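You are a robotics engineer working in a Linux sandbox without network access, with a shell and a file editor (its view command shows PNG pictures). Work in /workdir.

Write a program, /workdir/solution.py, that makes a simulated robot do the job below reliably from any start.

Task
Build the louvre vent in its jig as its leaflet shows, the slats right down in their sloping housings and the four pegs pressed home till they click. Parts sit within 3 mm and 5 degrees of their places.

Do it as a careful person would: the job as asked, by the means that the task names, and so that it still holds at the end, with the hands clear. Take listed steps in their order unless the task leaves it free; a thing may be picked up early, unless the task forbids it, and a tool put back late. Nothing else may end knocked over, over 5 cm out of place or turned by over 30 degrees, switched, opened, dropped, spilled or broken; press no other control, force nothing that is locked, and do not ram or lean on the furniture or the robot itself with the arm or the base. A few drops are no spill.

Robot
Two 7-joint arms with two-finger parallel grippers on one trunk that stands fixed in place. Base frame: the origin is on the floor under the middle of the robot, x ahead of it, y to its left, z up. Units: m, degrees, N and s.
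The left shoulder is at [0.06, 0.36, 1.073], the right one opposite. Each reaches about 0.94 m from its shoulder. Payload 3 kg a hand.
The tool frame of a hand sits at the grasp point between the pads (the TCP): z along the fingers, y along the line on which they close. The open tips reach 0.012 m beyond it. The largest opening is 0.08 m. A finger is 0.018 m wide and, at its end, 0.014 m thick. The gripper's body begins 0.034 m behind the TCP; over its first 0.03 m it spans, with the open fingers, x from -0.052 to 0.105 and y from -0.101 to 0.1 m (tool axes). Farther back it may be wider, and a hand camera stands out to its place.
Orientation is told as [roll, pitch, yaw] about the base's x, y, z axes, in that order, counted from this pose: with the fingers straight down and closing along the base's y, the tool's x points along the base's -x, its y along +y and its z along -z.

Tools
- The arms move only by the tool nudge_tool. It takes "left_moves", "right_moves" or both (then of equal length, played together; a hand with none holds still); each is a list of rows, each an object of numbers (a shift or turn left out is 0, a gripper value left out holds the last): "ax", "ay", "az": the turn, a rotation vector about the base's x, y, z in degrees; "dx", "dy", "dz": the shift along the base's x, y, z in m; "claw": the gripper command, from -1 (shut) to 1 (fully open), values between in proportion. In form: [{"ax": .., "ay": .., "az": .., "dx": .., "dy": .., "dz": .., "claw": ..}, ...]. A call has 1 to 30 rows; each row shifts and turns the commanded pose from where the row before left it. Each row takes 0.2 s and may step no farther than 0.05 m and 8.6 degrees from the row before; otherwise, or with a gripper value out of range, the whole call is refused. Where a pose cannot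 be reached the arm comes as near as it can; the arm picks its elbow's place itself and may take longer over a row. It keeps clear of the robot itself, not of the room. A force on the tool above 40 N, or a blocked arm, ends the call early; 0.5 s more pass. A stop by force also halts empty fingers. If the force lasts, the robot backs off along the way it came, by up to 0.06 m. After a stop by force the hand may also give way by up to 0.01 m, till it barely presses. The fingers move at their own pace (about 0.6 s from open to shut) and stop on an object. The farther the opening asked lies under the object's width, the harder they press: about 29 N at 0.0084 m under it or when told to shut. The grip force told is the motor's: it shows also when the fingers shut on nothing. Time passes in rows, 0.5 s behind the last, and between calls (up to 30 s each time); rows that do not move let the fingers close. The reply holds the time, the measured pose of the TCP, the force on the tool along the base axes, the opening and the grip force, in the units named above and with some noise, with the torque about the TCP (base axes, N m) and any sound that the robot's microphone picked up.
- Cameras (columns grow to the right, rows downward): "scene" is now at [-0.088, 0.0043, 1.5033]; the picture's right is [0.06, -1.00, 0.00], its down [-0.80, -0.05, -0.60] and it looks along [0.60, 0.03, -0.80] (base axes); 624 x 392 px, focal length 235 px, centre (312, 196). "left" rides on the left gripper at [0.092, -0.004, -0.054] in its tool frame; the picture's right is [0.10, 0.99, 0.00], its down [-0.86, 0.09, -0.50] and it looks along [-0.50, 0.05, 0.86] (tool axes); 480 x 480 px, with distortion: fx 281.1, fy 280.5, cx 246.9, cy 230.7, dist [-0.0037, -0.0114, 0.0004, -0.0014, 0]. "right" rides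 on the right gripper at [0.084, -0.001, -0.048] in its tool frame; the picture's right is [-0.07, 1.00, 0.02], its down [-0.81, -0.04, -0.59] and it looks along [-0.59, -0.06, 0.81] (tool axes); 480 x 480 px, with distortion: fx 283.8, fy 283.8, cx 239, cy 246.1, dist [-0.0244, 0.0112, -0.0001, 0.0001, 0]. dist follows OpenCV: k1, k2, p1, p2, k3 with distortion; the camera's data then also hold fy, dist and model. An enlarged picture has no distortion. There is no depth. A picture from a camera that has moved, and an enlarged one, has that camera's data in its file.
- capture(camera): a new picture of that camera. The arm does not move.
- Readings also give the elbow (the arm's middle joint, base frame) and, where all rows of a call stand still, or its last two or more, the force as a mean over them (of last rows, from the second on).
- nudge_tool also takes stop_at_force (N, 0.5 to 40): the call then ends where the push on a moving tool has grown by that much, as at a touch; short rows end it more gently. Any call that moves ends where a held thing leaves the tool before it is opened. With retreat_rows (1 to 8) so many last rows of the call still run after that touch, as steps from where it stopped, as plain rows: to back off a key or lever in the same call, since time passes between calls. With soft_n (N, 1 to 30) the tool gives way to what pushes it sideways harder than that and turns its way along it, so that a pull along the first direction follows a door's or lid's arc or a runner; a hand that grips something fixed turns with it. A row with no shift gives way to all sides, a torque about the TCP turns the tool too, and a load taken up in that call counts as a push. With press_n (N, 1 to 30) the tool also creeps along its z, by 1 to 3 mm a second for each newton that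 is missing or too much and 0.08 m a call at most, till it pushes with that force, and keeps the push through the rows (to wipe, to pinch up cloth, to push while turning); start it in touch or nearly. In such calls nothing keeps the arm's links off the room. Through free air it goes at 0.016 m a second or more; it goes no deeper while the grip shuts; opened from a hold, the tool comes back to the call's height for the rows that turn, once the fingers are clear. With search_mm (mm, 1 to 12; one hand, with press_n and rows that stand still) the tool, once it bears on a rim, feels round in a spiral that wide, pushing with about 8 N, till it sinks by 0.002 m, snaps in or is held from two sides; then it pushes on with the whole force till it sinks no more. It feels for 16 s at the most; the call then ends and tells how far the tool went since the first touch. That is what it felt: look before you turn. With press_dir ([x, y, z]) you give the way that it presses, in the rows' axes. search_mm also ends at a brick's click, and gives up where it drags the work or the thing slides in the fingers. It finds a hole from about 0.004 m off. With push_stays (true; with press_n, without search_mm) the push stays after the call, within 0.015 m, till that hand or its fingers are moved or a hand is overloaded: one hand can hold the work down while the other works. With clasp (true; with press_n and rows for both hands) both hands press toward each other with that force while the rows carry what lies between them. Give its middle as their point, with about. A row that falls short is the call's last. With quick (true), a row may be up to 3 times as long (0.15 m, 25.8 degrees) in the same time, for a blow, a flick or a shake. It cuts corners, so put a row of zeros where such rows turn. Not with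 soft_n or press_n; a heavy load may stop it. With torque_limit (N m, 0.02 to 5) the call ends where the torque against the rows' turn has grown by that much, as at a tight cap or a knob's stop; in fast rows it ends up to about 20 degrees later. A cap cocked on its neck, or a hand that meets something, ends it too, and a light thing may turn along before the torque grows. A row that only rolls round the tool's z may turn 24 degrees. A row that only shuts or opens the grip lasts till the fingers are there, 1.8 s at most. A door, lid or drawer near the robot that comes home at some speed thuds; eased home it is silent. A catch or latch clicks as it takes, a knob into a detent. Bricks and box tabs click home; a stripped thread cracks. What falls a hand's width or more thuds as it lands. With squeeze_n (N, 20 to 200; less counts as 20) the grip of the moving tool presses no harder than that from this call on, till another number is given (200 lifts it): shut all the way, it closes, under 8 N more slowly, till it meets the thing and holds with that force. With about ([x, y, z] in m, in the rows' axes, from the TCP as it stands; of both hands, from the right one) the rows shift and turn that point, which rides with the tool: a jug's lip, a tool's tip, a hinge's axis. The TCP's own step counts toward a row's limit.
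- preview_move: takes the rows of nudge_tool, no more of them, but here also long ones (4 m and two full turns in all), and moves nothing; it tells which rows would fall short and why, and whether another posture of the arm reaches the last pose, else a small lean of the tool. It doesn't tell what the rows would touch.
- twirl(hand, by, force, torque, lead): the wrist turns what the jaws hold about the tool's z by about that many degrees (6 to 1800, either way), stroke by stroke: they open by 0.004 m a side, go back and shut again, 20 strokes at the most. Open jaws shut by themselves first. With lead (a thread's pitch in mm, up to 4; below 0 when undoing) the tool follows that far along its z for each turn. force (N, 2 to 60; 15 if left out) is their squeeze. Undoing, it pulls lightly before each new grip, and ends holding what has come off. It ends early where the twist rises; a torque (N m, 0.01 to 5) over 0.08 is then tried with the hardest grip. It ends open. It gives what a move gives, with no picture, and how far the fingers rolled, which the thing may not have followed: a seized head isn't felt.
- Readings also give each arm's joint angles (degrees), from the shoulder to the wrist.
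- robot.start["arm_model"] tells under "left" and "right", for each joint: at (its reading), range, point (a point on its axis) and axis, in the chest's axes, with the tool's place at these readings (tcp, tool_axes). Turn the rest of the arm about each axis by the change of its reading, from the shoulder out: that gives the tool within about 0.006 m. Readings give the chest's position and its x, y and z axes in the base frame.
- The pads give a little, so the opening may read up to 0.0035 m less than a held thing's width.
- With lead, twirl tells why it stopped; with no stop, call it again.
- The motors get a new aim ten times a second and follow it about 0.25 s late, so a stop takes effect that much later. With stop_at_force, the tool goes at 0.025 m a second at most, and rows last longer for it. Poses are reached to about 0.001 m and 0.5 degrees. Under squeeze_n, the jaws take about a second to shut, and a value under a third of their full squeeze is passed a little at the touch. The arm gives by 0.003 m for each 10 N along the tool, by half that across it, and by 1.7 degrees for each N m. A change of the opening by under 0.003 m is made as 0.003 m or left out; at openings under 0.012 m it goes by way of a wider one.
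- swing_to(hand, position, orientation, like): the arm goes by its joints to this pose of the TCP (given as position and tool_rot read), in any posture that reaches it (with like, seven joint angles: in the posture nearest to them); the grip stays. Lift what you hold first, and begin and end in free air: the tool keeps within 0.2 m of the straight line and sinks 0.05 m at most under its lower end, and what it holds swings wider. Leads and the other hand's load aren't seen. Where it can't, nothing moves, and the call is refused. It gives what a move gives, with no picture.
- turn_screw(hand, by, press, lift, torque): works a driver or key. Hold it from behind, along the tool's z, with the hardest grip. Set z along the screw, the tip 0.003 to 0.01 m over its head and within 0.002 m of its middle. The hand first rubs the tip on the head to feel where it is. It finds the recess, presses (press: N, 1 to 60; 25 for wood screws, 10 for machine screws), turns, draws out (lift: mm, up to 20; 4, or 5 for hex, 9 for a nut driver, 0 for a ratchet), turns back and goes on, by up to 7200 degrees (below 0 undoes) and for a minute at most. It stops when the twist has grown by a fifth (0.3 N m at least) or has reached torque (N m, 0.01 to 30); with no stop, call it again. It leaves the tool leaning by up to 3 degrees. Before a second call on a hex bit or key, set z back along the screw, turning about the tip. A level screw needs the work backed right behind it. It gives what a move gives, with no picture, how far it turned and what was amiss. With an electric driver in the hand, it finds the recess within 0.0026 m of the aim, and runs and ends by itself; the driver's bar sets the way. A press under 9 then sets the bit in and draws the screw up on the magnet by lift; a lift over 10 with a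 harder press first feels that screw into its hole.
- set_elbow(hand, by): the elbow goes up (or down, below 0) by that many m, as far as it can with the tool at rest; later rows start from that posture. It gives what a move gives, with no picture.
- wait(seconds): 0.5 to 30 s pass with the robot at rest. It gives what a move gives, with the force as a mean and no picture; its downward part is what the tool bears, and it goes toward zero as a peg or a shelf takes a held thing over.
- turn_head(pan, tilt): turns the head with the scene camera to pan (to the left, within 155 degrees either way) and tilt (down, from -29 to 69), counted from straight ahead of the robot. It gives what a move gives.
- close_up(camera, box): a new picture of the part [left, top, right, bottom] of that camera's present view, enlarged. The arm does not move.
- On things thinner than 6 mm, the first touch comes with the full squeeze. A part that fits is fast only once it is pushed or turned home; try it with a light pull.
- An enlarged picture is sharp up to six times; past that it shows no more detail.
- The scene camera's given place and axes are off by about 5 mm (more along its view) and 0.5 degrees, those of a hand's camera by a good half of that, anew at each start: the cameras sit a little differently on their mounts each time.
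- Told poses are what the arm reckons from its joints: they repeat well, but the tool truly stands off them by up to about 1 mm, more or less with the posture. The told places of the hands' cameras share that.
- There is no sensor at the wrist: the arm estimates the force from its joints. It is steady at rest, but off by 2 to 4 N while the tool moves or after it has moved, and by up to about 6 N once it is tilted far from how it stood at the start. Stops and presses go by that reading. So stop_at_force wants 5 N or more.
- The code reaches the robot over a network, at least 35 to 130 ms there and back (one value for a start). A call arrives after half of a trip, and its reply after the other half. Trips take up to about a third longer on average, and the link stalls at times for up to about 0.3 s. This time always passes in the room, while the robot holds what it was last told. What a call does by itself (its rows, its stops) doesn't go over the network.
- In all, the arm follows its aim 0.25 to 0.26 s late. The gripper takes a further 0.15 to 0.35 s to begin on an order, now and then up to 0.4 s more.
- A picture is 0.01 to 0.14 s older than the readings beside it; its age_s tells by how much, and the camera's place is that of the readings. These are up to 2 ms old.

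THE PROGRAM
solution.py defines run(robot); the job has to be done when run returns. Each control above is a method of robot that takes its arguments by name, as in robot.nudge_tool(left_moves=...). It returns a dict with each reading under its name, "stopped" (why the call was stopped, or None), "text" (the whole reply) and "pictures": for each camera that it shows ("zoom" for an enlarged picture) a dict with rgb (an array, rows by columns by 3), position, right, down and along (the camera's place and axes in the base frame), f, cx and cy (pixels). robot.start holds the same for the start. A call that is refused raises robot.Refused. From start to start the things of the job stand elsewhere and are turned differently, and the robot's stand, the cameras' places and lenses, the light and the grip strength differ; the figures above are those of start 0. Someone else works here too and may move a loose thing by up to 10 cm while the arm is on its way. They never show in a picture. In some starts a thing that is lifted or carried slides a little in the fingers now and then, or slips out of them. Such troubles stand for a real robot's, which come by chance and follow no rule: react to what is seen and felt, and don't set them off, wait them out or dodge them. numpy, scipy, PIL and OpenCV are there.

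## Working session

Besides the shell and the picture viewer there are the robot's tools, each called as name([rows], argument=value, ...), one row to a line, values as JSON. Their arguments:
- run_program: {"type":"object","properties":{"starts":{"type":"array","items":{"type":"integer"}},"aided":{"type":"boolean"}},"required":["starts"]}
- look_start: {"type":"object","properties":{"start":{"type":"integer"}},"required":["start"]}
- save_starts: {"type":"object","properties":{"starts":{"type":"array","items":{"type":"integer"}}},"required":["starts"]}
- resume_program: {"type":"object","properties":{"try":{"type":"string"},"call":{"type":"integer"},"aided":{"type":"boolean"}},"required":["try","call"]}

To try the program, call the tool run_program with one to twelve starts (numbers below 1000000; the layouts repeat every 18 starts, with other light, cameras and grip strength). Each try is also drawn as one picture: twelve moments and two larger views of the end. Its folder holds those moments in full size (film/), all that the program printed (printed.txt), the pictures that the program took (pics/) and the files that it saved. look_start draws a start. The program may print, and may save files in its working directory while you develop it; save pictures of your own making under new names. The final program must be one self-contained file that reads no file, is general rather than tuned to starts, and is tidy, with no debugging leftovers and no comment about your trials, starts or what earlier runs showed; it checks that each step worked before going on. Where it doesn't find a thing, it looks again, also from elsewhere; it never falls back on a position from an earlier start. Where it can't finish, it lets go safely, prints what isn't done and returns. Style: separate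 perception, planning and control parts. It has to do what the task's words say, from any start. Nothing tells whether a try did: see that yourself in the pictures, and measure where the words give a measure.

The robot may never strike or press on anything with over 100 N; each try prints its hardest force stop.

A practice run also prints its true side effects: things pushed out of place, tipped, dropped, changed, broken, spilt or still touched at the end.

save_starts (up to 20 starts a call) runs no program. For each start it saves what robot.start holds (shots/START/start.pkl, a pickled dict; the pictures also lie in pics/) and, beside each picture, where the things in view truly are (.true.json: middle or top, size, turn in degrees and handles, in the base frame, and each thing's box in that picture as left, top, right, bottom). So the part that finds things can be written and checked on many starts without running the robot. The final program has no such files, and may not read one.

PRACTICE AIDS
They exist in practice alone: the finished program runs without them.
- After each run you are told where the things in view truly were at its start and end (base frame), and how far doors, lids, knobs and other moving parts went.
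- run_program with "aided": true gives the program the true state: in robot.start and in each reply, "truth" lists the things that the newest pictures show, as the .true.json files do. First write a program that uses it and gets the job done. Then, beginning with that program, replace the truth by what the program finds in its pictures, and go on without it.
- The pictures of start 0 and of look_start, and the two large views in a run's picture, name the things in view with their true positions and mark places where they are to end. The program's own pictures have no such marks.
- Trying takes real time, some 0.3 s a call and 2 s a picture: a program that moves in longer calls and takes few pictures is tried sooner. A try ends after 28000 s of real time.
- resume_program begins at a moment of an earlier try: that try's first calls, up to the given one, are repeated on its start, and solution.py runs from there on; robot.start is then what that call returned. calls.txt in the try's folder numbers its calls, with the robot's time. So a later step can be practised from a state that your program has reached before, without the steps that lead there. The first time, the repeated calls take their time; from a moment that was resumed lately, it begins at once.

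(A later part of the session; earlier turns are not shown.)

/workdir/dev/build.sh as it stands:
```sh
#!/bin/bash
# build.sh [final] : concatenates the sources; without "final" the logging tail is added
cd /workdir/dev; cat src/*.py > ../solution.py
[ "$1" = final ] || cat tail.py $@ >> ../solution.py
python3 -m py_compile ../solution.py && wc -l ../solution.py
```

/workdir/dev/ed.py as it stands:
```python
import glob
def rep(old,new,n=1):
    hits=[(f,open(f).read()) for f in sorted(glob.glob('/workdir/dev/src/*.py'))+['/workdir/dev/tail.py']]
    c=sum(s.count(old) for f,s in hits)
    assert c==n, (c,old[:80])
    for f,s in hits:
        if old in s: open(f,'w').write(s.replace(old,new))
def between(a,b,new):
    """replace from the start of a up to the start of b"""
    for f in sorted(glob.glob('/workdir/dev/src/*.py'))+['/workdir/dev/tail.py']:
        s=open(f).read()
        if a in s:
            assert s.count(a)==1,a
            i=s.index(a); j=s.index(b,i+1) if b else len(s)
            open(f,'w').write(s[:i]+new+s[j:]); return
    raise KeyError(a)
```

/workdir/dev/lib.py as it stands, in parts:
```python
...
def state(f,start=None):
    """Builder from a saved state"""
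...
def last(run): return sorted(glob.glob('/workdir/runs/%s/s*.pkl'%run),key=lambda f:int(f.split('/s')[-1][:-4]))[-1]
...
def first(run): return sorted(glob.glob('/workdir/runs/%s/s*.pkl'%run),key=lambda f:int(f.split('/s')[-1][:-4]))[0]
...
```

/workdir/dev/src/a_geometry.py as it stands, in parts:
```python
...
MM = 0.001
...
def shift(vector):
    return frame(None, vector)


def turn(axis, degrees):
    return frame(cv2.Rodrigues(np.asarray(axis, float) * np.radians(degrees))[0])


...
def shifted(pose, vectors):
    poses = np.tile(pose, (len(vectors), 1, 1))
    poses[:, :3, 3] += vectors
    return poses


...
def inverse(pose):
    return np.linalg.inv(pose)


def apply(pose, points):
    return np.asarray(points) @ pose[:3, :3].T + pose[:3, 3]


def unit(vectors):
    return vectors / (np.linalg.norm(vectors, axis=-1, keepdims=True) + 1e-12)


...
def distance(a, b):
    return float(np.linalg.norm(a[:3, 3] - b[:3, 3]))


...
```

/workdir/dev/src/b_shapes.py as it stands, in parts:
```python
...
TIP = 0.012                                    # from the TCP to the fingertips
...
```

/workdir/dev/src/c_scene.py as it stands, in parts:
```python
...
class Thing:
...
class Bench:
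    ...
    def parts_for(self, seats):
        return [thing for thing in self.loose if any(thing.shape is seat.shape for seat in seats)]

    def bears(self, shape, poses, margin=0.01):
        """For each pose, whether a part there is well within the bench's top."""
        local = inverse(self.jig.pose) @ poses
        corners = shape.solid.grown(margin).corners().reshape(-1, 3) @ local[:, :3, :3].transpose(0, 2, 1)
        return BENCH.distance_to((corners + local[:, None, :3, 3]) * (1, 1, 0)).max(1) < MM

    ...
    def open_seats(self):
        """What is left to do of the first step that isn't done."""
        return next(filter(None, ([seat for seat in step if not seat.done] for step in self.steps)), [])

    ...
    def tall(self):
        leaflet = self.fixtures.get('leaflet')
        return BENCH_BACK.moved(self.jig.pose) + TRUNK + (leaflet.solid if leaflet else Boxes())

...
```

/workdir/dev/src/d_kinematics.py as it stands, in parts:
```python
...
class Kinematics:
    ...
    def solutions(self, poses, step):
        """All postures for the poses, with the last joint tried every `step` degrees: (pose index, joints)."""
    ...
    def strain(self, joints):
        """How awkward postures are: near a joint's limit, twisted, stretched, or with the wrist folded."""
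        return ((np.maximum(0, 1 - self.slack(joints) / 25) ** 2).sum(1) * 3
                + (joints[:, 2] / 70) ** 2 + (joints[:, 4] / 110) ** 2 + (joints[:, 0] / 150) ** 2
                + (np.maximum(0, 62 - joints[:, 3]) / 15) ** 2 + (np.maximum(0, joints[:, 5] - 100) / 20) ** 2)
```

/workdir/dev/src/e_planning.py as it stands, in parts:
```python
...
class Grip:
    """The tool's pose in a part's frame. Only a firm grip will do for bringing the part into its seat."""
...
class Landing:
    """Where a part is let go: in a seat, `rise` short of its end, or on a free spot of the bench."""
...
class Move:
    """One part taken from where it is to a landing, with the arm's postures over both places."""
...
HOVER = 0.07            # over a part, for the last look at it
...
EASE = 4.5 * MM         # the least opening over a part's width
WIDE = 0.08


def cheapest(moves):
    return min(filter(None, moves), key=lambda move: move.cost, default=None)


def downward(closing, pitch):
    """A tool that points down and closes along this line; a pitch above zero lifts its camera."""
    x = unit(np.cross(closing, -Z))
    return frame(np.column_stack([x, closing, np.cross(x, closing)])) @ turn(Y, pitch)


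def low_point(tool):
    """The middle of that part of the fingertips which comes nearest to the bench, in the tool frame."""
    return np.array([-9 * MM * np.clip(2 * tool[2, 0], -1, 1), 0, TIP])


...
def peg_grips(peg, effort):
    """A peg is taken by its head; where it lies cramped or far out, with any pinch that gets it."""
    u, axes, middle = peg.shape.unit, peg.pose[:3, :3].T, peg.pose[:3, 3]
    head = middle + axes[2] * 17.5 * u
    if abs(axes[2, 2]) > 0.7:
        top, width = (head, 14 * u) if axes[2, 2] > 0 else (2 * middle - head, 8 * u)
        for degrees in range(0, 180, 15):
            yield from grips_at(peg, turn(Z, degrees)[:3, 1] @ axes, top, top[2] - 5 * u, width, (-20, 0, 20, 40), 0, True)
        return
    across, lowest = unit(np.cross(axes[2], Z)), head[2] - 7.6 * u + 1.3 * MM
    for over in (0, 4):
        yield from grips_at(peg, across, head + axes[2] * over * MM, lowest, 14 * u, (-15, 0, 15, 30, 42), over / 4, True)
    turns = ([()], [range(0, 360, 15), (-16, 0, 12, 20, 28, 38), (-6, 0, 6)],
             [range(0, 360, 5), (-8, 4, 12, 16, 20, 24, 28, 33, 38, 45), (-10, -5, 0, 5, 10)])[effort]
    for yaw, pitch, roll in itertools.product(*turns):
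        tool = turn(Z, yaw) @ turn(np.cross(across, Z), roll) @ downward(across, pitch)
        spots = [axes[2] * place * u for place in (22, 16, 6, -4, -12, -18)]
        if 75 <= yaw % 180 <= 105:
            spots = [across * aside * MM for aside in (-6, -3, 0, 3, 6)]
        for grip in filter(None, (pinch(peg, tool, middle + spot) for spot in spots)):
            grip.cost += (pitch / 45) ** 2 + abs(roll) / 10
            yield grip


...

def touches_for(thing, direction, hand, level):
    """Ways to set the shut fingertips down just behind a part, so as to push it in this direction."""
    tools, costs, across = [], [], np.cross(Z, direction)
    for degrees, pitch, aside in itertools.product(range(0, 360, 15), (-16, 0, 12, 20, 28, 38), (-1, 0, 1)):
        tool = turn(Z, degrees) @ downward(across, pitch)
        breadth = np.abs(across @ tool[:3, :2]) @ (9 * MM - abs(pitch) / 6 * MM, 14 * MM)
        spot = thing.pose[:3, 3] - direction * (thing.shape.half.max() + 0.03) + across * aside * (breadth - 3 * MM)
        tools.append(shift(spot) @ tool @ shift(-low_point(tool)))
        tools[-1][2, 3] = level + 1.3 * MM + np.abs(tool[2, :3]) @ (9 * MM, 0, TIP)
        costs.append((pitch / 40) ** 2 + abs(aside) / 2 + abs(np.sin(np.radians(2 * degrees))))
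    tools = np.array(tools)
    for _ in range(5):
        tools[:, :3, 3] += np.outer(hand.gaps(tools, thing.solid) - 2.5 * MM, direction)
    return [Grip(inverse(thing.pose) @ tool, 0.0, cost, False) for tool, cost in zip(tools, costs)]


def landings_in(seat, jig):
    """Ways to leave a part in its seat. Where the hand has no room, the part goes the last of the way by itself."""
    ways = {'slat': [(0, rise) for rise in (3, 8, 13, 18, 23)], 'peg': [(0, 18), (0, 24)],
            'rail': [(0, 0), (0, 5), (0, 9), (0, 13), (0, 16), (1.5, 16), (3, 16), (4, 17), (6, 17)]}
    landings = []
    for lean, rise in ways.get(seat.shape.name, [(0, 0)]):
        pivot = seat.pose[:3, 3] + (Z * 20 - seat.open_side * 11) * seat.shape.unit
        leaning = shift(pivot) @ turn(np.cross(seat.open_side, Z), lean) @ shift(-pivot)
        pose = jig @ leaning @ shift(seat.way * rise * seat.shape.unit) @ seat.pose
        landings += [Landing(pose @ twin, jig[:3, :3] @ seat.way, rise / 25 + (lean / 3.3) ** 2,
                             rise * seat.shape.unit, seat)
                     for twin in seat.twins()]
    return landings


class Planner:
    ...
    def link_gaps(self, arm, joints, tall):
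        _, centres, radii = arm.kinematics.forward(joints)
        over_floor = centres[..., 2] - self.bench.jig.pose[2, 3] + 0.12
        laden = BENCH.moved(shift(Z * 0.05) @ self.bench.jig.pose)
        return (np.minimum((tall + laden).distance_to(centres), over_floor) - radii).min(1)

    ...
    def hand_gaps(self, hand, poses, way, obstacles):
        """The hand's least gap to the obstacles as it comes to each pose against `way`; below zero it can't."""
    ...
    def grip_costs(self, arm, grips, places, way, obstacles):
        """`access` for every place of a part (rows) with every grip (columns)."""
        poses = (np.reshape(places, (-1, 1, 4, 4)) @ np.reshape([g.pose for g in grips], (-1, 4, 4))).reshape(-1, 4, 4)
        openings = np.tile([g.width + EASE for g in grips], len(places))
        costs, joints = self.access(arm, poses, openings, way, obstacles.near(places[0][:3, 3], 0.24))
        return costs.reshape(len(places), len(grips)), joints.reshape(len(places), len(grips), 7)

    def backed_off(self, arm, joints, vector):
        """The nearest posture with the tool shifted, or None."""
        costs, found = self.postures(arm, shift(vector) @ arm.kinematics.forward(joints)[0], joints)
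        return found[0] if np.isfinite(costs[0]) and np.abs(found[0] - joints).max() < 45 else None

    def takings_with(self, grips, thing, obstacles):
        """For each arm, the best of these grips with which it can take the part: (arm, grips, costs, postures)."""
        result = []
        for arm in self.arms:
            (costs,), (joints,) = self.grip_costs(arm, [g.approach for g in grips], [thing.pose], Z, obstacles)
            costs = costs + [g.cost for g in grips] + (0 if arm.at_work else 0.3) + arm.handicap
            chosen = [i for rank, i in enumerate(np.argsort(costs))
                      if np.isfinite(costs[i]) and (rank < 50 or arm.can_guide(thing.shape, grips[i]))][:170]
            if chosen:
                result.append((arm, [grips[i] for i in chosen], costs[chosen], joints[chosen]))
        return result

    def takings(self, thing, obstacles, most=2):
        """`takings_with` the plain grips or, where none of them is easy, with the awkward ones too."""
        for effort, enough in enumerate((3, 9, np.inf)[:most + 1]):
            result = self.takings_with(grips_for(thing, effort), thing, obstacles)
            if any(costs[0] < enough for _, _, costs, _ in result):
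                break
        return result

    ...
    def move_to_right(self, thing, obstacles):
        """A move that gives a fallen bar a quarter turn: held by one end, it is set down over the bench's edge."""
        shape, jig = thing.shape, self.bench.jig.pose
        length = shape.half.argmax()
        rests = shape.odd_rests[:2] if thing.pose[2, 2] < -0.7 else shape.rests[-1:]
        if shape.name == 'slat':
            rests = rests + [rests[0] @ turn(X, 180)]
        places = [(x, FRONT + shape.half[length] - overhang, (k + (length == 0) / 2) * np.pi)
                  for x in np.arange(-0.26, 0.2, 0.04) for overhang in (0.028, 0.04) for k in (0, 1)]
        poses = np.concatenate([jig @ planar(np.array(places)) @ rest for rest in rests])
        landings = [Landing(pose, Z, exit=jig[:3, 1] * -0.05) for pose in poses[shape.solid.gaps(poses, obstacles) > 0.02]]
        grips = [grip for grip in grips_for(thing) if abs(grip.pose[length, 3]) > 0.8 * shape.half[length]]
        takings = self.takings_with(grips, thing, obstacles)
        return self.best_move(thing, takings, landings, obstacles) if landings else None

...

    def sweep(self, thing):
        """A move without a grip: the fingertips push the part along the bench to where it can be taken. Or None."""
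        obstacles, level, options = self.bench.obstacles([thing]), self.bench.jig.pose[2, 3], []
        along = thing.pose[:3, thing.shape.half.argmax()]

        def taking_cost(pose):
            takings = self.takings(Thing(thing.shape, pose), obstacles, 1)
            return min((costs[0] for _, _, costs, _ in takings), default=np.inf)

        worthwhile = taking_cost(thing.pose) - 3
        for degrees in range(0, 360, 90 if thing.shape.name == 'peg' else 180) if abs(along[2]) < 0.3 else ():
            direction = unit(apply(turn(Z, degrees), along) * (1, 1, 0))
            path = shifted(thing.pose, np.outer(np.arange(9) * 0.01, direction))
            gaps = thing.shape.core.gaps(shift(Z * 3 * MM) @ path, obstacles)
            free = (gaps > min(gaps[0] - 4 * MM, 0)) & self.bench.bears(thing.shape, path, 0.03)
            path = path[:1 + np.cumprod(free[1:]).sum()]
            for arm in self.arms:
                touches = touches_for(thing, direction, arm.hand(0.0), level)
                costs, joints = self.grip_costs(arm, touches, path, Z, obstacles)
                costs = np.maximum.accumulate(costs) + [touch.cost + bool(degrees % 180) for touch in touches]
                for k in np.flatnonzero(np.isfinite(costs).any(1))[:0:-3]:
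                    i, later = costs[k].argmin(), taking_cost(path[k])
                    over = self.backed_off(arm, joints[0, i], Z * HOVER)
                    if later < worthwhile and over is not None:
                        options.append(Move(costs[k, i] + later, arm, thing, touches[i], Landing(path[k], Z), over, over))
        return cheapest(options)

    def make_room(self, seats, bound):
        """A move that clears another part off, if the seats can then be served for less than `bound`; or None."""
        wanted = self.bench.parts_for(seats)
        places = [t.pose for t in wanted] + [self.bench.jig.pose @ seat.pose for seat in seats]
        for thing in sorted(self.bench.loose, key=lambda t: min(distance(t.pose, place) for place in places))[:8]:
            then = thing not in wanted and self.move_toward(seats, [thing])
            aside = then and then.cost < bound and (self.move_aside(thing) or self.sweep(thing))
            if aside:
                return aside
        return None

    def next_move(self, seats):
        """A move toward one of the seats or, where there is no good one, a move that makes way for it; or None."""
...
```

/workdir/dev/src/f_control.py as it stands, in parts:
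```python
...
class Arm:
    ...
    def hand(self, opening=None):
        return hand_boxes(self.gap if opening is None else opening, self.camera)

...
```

View /workdir/pics/a.png

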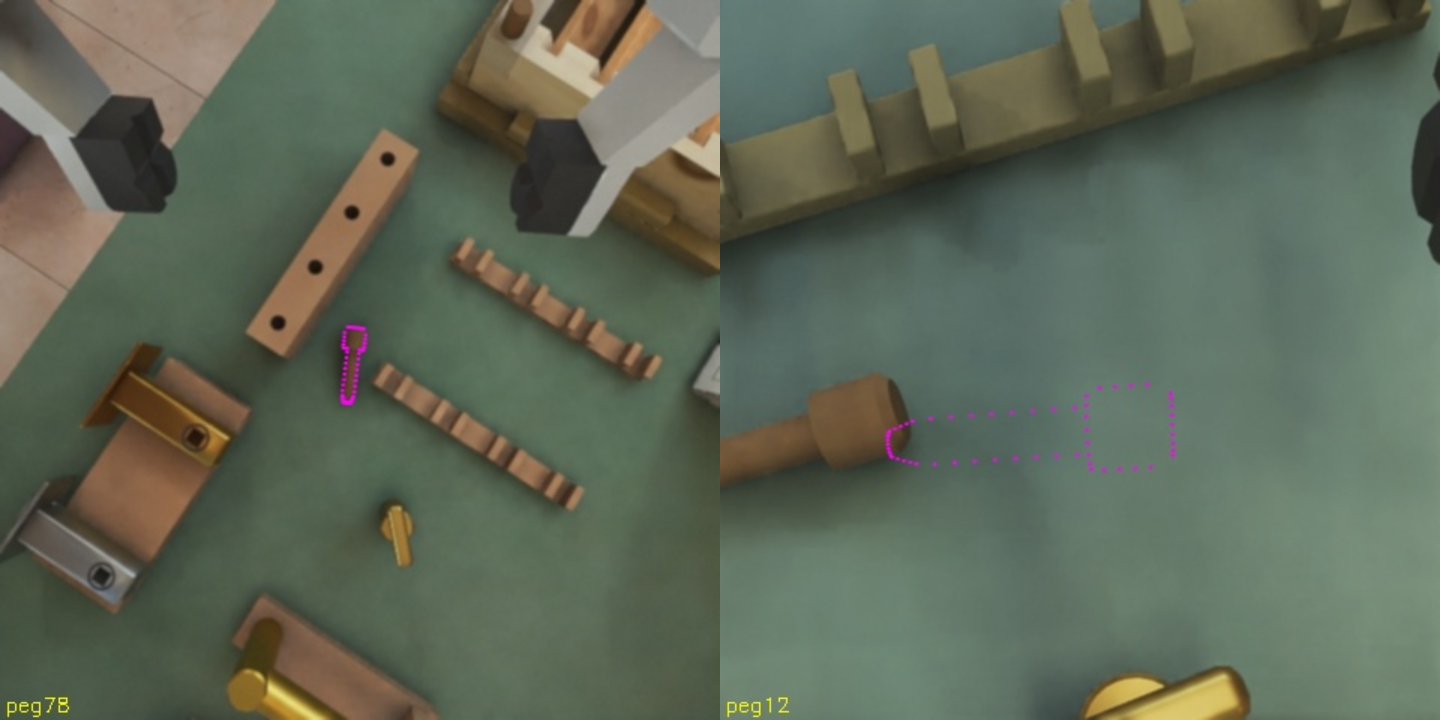

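```bash
cd /workdir/dev && python3 - <<'EOF'
from ed import *
between("def touches_for(","def landings_in(",'''def touches_for(thing, direction, hand, level):
    """Ways to set the shut fingertips just behind a part, to push it this way; a peg can be hooked by its head, too."""
    across, targets = np.cross(Z, direction), [(thing.solid, thing.pose[:3, 3], level + 1.3 * MM, 0)]
    if thing.shape.name == 'peg' and thing.pose[:3, 2] @ direction > 0.8:
        targets.append((thing.solid[:1], thing.solid.poses[0, :3, 3], level + 10.8 * thing.shape.unit, 2))
    for solid, middle, height, extra in targets:
        tools, costs = [], []
        for degrees, pitch, aside in itertools.product(range(0, 360, 15), (-16, 0, 12, 20, 28, 38), (-1, -0.5, 0, 0.5, 1)):
            tool = turn(Z, degrees) @ downward(across, pitch)
            breadth = np.abs(across @ tool[:3, :2]) @ (9 * MM - abs(pitch) / 6 * MM, 14 * MM)
            spot = middle - direction * (thing.shape.half.max() + 0.03) + across * aside * (breadth - 2 * MM)
            tools.append(shift(spot) @ tool @ shift(-low_point(tool)))
            tools[-1][2, 3] = height + np.abs(tool[2, :3]) @ (9 * MM, 0, TIP)
            costs.append(extra + (pitch / 40) ** 2 + aside ** 2 + 2 * abs(np.sin(np.radians(2 * degrees))))
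        tools = np.array(tools)
        for _ in range(6):
            gaps = hand.gaps(tools, solid)
            tools[:, :3, 3] += np.outer(gaps - 2 * MM, direction)
        for tool, cost, gap in zip(tools, costs, gaps):
            if 0 < gap < 5 * MM:
                yield Grip(inverse(thing.pose) @ tool, 0.0, cost, False)


''')
between("    def sweep(self, thing):","    def make_room(",'''    def hardship(self, thing, obstacles):
        """What it costs to take a part or, if it can't be taken, a figure that grows with its distance."""
        away = min(np.linalg.norm(thing.pose[:3, 3] - arm.kinematics.shoulder) for arm in self.arms)
        return min((costs[0] for _, _, costs, _ in self.takings(thing, obstacles, 1)), default=20 + 200 * away)

    def sweep(self, thing):
        """A move without a grip: the fingertips push the part along the bench to a better place. Or None."""
        obstacles, level, options = self.bench.obstacles([thing]), self.bench.jig.pose[2, 3], []
        along, worthwhile = thing.pose[:3, thing.shape.half.argmax()], self.hardship(thing, obstacles) - 3
        for degrees in range(0, 360, 30 if thing.shape.name == 'peg' else 180) if abs(along[2]) < 0.3 else ():
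            direction = unit(apply(turn(Z, degrees), along) * (1, 1, 0))
            path = shifted(thing.pose, np.outer(np.arange(7) * 0.012, direction))
            gaps = thing.shape.core.gaps(shift(Z * 3 * MM) @ path, obstacles)
            free = (gaps > min(gaps[0] - 4 * MM, 0)) & self.bench.bears(thing.shape, path, 0.03)
            path, pushes = path[:1 + np.cumprod(free[1:]).sum()], {}
            for arm in self.arms if len(path) > 2 else ():
                touches = list(touches_for(thing, direction, arm.hand(0.0), level))
                costs, joints = self.grip_costs(arm, touches, path, Z, obstacles)
                costs = np.maximum.accumulate(costs) + [touch.cost + 3 * (1 - abs(direction @ along)) for touch in touches]
                for k, i in enumerate(costs.argmin(1)):
                    over = self.backed_off(arm, joints[0, i], Z * HOVER) if k > 1 and np.isfinite(costs[k, i]) else None
                    if over is not None:
                        push = Move(costs[k, i], arm, thing, touches[i], Landing(path[k], Z), over, over)
                        pushes[k] = cheapest([push, pushes.get(k)])
            for k in sorted(pushes)[::-3]:
                later = self.hardship(Thing(thing.shape, path[k]), obstacles)
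                pushes[k].cost += later
                options += [pushes[k]] if later < worthwhile else []
        return cheapest(options)

''')
rep("""        landings = [Landing(pose, Z, exit=jig[:3, 1] * -0.05) for pose in poses[shape.solid.gaps(poses, obstacles) > 0.02]]
""","""        landings = [Landing(pose, Z, 0.02 / gap, exit=jig[:3, 1] * -0.05)
                    for pose, gap in zip(poses, shape.solid.gaps(poses, obstacles)) if gap > 6 * MM]
""")
EOF
./build.sh; cat > /tmp/t.py <<'EOF'
b=state(last('025_start7'));B=b.bench;P=b.planner;t=B.parts_for(B.open_seats())[0];ob=B.obstacles([t])
old=P.best_move
def bm(thing,takings,landings,ob):
    print(len(landings),[(a.side,len(g)) for a,g,_,_ in takings])
    for a,g,_,_ in takings:
        poses=np.array([l.pose@x.pose for l in landings for x in g]); gp=P.hand_gaps(a.hand(g[0].width+EASE),poses,Z,ob); print(a.side,'free',(gp>0).sum(),'of',len(gp))
        i,j=a.kinematics.solutions(poses[gp>0],5); s=a.kinematics.strain(j); lg=P.link_gaps(a,j,P.tall(a)); print(len(i),(s<9).sum(),((s<9)&(lg>.008)).sum(), len(i) and (j[s.argmin()],s.min(),lg[s<9].max(initial=-1)))
    return old(thing,takings,landings,ob)
P.best_move=bm; m=P.move_to_right(t,ob);print(m and (m.cost,m.arm.side,m.over_landing))
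for f,x in ((last('025_start11'),.267),(S('025_start5',573),.272),(S('025_start1',604),.26),(first('025_start7'),.267)):
    b=state(f);B=b.bench;P=b.planner;H=inverse(B.jig.pose);B.loose=[t for t in B.loose if abs((H@t.pose)[0,3]-x)<.012 and t.shape.name=='peg']
    for k in range(4):
        t0=time.time();m=P.next_move(B.steps[-1][-1:]);print('%ds'%(time.time()-t0),m and (m.arm.side,round(float(m.cost),1),round(m.grip.width*1000),(H@m.landing.pose)[:2,3],(H@m.thing.pose@m.grip.pose)[2,3].round(3)),end=' ')
        if not m or m.grip.width: break
        m.thing.pose=m.landing.pose
    print()
EOF
./R < /tmp/t.py
```

```text
2281 ../solution.py
24 [('left', 50), ('right', 50)]
left free 0 of 1200
0 0 0 0
right free 0 of 1200
0 0 0 0
None
21s ('left', 214.9, 0, array([ 0.247, -0.07 ]), np.float64(0.025)) 22s ('left', 10.3, 0, array([ 0.175, -0.065]), np.float64(0.025)) 1s ('left', 5.9, 13, array([ 0.1 , -0.17]), np.float64(0.015)) 
23s ('left', 13.9, 0, array([ 0.202, -0.132]), np.float64(0.026)) 0s ('right', 7.5, 51, array([ 0.04, -0.17]), np.float64(0.015)) 
26s ('left', 6.7, 0, array([ 0.193, -0.165]), np.float64(0.026)) 0s ('right', 1.3, 14, array([-0.071, -0.092]), np.float64(0.016)) 
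14s None 
```

```bash
cd /workdir/dev && python3 - <<'EOF'
from ed import *
rep("def takings_with(self, grips, thing, obstacles):","def takings_with(self, grips, thing, obstacles, keep=50):")
rep("(rank < 50 or","(rank < keep or")
rep("takings = self.takings_with(grips, thing, obstacles)\n","takings = self.takings_with(grips, thing, obstacles, len(grips))\n")
rep("for overhang in (0.028, 0.04)","for overhang in (0.038, 0.05)")
rep("""[(thing.solid, thing.pose[:3, 3], level + 1.3 * MM, 0)]""","""[(thing.solid, thing.pose[:3, 3], level + 1.3 * MM, -2 * MM, 0)]""")
rep("level + 10.8 * thing.shape.unit, 2))","level + 10.8 * thing.shape.unit, 2 * MM, 2))")
rep("for solid, middle, height, extra in targets:","for solid, middle, height, leeway, extra in targets:")
rep("(breadth - 2 * MM)","(breadth + leeway)")
rep("range(0, 360, 15), (-16, 0, 12, 20, 28, 38), (-1, -0.5, 0, 0.5, 1)):","range(0, 360, 15), PITCHES, np.linspace(-1, 1, 7)):")
rep("[range(0, 360, 15), (-16, 0, 12, 20, 28, 38), (-6, 0, 6)]","[range(0, 360, 15), PITCHES, (-6, 0, 6)]")
rep("WIDE = 0.08\n","WIDE = 0.08\nPITCHES = (-16, 0, 12, 20, 28, 38)\n")
rep("aside ** 2 + 2 * abs","2 * aside ** 2 + 2 * abs")
EOF
./build.sh; sed -i "s/(last('025_start11'),.267),(S('025_start5',573),.272),(S('025_start1',604),.26),(first('025_start7'),.267)/(first('025_start7'),.267),/" /tmp/t.py; ./R < /tmp/t.py
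```

```text
2282 ../solution.py
24 [('left', 100), ('right', 98)]
left free 96 of 2400
548 530 0 (array([  82.398,   71.412,  -12.61 ,   79.779,  -75.113,   84.831, -121.   ]), np.float64(0.8004770817709125), np.float64(-0.009858935685023149))
right free 72 of 2352
890 822 650 (array([-10.583,  71.9  ,  22.109,  83.322,  21.831, 106.502, -61.   ]), np.float64(0.24982537157537404), np.float64(0.06385696802062968))
(np.float64(5.859811354739801), 'right', array([-12.682,  66.171,  27.645,  84.506,  13.173, 115.746, -58.5  ]))
19s None 
```

```bash
cd /workdir && ls && ls dev dev/src && wc -l dev/src/* && cat dev/build.sh && cat dev/tail.py && cat dev/L dev/T dev/D dev/R
```

```text
__pycache__
dev
mont.py
pics
runs
shots
solution.py
start0
dev:
D
L
P.py
R
T
build.sh
ed.py
lib.py
m1.py
m2.py
m3.py
m4.py
meas.py
src
t_bench.py
t_cal.py
t_cover.py
t_jig.py
t_kin.py
t_post.py
t_survey.py
tail.py

dev/src:
a_geometry.py
b_shapes.py
c_perception.py
c_scene.py
d_kinematics.py
e_planning.py
f_control.py
g_job.py
   181 dev/src/a_geometry.py
   205 dev/src/b_shapes.py
   258 dev/src/c_perception.py
   281 dev/src/c_scene.py
    79 dev/src/d_kinematics.py
   576 dev/src/e_planning.py
   153 dev/src/f_control.py
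   448 dev/src/g_job.py
  2181 total
#!/bin/bash
# build.sh [final] : concatenates the sources; without "final" the logging tail is added
cd /workdir/dev; cat src/*.py > ../solution.py
[ "$1" = final ] || cat tail.py $@ >> ../solution.py
python3 -m py_compile ../solution.py && wc -l ../solution.py


# ---- development logging
import time as _time
_log = open('log.txt', 'w')
def LOG(*a):
    print(*[np.round(x, 2).tolist() if isinstance(x, (np.ndarray, float)) else x for x in a], file=_log, flush=True)
LOGS = []
def _tw(p):
    return np.r_[p[:3, 3] * 1000, Rotation.from_matrix(p[:3, :3]).as_rotvec(degrees=True)].round(1)
_S = dict(n=0, view=None, sights=[], b=None)
def _flush():
    v = _S['view']
    if v is None: return
    im = np.clip(v.image, 0, 255).astype(np.uint8)[..., ::-1].copy()
    for k, (name, q, sc) in enumerate(_S['sights']):
        for p in q: cv2.circle(im, tuple((p * 16).astype(int)), 10, [(255, 0, 255), (255, 255, 0), (0, 255, 0), (0, 0, 255)][k % 4], -1, cv2.LINE_AA, 4)
    if im.shape[0] == 480: im = im[::-1, ::-1].copy()
    cv2.putText(im, ' '.join('%s%d' % (n[:3], s * 100) for n, _, s in _S['sights']), (3, im.shape[0] - 6), 0, .45, (0, 255, 255), 1)
    cv2.imwrite('v%03d.jpg' % v.n, im); _S['view'] = None
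def _wrap(owner, name):
    def deco(f):
        old = getattr(owner, name) if owner else globals()[name]
        new = lambda *a, **k: f(old, *a, **k)
        setattr(owner, name, new) if owner else globals().__setitem__(name, new)
    return deco
@_wrap(View, '__init__')
def _(old, self, *a, **k):
    old(self, *a, **k); self.n = _S['n']
@_wrap(None, 'locate')
def _(old, view, shape, *a, **k):
    s = old(view, shape, *a, **k)
    if _S['view'] is not view: _flush(); _S['view'] = view; _S['sights'] = []
    if len(s.shown):
        q = view.project(apply(s.pose, shape.points[s.shown])); L = _S['sights']
        same = [x for x in L if np.linalg.norm(x[1].mean(0) - q.mean(0)) < (25 if view.size[0] > 480 else 90) and (x[0] == shape.name or view.size[0] > 480)]
        if all(x[2] < s.score for x in same) and (s.score > .66 or len(L) < 4):
            _S['sights'] = [x for x in L if not any(x is y for y in same)] + [(shape.name, q, s.score)]
    _S['last'] = s
    return s
@_wrap(Rig, 'call')
def _(old, self, control, **k):
    _S['n'] += 1
    try: r = old(self, control, **k)
    except Setback as e: LOG('   #%d' % _S['n'], str(e)); raise
    extra = [l for l in r['text'].split('\n') if l and l.split(':')[0] not in r and control != 'close_up' and 'head pan' not in l]
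    if (r['stopped'] and k.get('stop_at_force') not in (6.01, 10.01)) or extra: LOG('   #%d' % _S['n'], control, str(r['stopped']).replace('the force on the tool', 'F')[11:70] if r['stopped'] else '', [e[:90] for e in extra if not e.startswith('stopped')])
    if any(w in r['text'] for w in ('heard',)): LOG('   #%d' % _S['n'], [l[:70] for l in r['text'].split('\n') if any(w in l for w in ('heard',))])
    if r.get('truth'):
        import json
        open('truth.jsonl', 'a').write(json.dumps([_S['n'], r['truth'] + [dict(name='TOOL', poses=[a.pose for a in self.arms], gaps=[a.gap for a in self.arms], joints=[a.joints for a in self.arms])]], default=lambda o: o.tolist()) + '\n')
    if _S['b'] and control in ('swing_to', 'nudge_tool'):
        a = self.arms[0]; _, c, rad = a.kinematics.forward(a.joints); g = (BENCH_BACK[1:2].moved(_S['b'].jig.pose).distance_to(c) - rad).min()
        if g < .008 and g < _S.get('g', 1) - .002: LOG('   #%d POST' % _S['n'], control, round(g * 1000), 'from', round(_S.get('g', 1) * 1000))
        _S['g'] = g
    if r['stopped'] and ('limit' in r['stopped'] or 'blocked' in r['stopped']): LOG('   #%d HARD' % _S['n'], r['stopped'][:200])
    if control == 'swing_to':
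        d = np.abs(np.array(r[k['hand'] + '_joint angles']) - k['like']).max()
        if d > 6: LOG('   #%d swing off' % _S['n'], np.array(k['like']).round(), np.array(r[k['hand'] + '_joint angles']).round())
    return r
@_wrap(None, 'calibrate')
def _(old, views, *a):
    r = old(views, *a); LOG('calibrate', len(views), _tw(r[0]), round(r[1], 4), 'mount', _tw(r[2]), r[3]); return r
@_wrap(Bench, 'take_in')
def _(old, self, view, *a, **k):
    t = _time.time(); old(self, view, *a, **k); _S['b'] = self
    LOG('#%d take_in %.0fs missing' % (_S['n'], _time.time() - t), {s.name: n for s, n in self.missing().items()})
@_wrap(Planner, 'next_move')
def _(old, self, seats):
    import pickle
    b = self.bench
    pickle.dump(dict(jig=b.jig.pose, scale=b.scale, loose=[(t.shape.name, t.pose) for t in b.loose], placed=[s.thing and s.thing.pose for s in b.seats], done=[s.done for s in b.seats],
                     fix={n: (t.shape.half, t.pose) for n, t in b.fixtures.items()}, clutter=(b.clutter.poses, b.clutter.halves), head=self.arms[0].rig.head_mount,
                     arms=[(a.mount, a.parking, a.at_work, a.bracket) for a in self.arms], readings={k: v for k, v in self.arms[0].rig.readings.items() if k != 'pictures'}), open('s%03d.pkl' % _S['n'], 'wb'))
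    t = _time.time(); m = old(self, seats)
    if m: LOG('#%d PLAN %.0fs' % (_S['n'], _time.time() - t), m.arm.side, m.thing.shape.name, (inverse(b.jig.pose) @ m.thing.pose)[:2, 3], '->', m.landing.seat.name if m.landing.seat else (inverse(b.jig.pose) @ m.landing.pose)[:2, 3],
              'cost', float(m.cost), 'grip', (m.grip.pose[:3, 3] * 1000).round(), 'w%d s%d' % (m.grip.width * 1000, angle(m.grip.pose, m.grip.approach.pose)), 'tilts', [round(float(np.degrees(np.arccos(-(p @ m.grip.pose)[2, 2] * .99999)))) for p in (m.thing.pose, m.landing.pose)], 'rise', round(m.landing.rise * 1000))
    return m
@_wrap(Builder, 'take')
def _(old, self, m):
    p = m.thing.pose
    try: old(self, m)
    finally: LOG(' #%d take' % _S['n'], float(_S['last'].score), _tw(inverse(p) @ m.thing.pose), 'gap', m.arm.gap * 1000)
@_wrap(Builder, 'sight')
def _(old, self, *a, **k):
    LOGS.clear(); h = self.held; d = old(self, *a, **k); m = self.move; ref = m.landing.pose
    LOG(' #%d sight' % _S['n'], LOGS, [round(s[2] * 100) for s in _S['sights'] if s[0] == 'assembly'], *(['slid', _tw(self.held @ inverse(h))] if np.abs(_tw(self.held @ inverse(h))).max() > .45 else []), 'drift', ((d @ ref - ref)[:3, 3] * 1000).round(1), 'at', _tw(inverse(d @ ref) @ m.arm.pose @ self.held), 'F', m.arm.reading('wrist_force').round())
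    return d
@_wrap(Builder, 'level')
def _(old, self, d):
    h = self.held; old(self, d); LOG(' #%d level slid' % _S['n'], _tw(self.held @ inverse(h)), 'gap', self.move.arm.gap * 1000)
@_wrap(Builder, 'inspect')
def _(old, self, arm, seat):
    try: r = old(self, arm, seat)
    except Setback: LOG(' #%d inspect failed' % _S['n'], [round(s[2] * 100) for s in _S['sights']]); raise
    LOG(' #%d inspect' % _S['n'], seat.name, [round(s[2] * 100) for s in _S['sights']], 'out', r[0] and r[0] * 1000, _tw(inverse(self.bench.jig.pose @ seat.pose) @ seat.thing.pose)); return r
@_wrap(None, 'run')
def _(old, robot):
    t = _time.time()
    try: old(robot)
    finally: _flush(); LOG('end %.0fs real' % (_time.time() - t))
#!/bin/bash
# L start [grep pattern] : newest log of that start
d=$(ls -d /workdir/runs/*_start$1* | grep -E "start$1(\$|_)" | tail -1); echo $d
grep -E "${2:-.}" $d/log.txt | sed -e 's/\.0\b//g; s/-0\([], ]\)/0\1/g; s/, / /g' | cut -c1-${W:-170}
#!/usr/bin/env python3
# T start word n0 n1 : changes of truth (jig frame, mm) for things whose name has word
import json,sys,glob,pickle,os,numpy as np
d=os.path.dirname(sorted(glob.glob('/workdir/runs/%s/truth.jsonl'%(sys.argv[1] if '_' in sys.argv[1] else '*_start'+sys.argv[1])))[-1]); last=set()
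J=np.linalg.inv(pickle.load(open(sorted(glob.glob(d+'/s*.pkl'))[0],'rb'))['jig']); y0=np.degrees(np.arctan2(J[1,0],J[0,0])); o=[]
for l in open(d+'/truth.jsonl'):
    n,t=json.loads(l)
    now={'%s %d %d %d y%d t%d'%(x['name'].split()[-1],*(J@[*x['centre'],1])[:3]*1000,x['yaw']+y0,x.get('tilt',0)) for x in t if sys.argv[2] in x['name']}
    if int(sys.argv[3])<=n<=int(sys.argv[4]) and now-last: o.append('#%d '%n+' & '.join(sorted(now-last)))
    last|=now
print('; '.join(o))
#!/bin/bash
# D layouts.. : dry runs (planner only), two at a time
printf '%s\n' "$@" | OMP_NUM_THREADS=1 OPENBLAS_NUM_THREADS=1 xargs -P2 -I{} bash -c 'echo "t=time.time();import io,contextlib
o=io.StringIO()
with contextlib.redirect_stdout(o): dry(first(newest({})))
print({},\"%ds\"%(time.time()-t),o.getvalue().strip())" | /workdir/dev/R'
#!/bin/bash
# R : runs python from stdin with the dev library loaded
cd /workdir/dev; (echo "from lib import *"; cat) > /tmp/r$$.py; PYTHONPATH=$PYTHONPATH:/workdir/dev python3 /tmp/r$$.py
```

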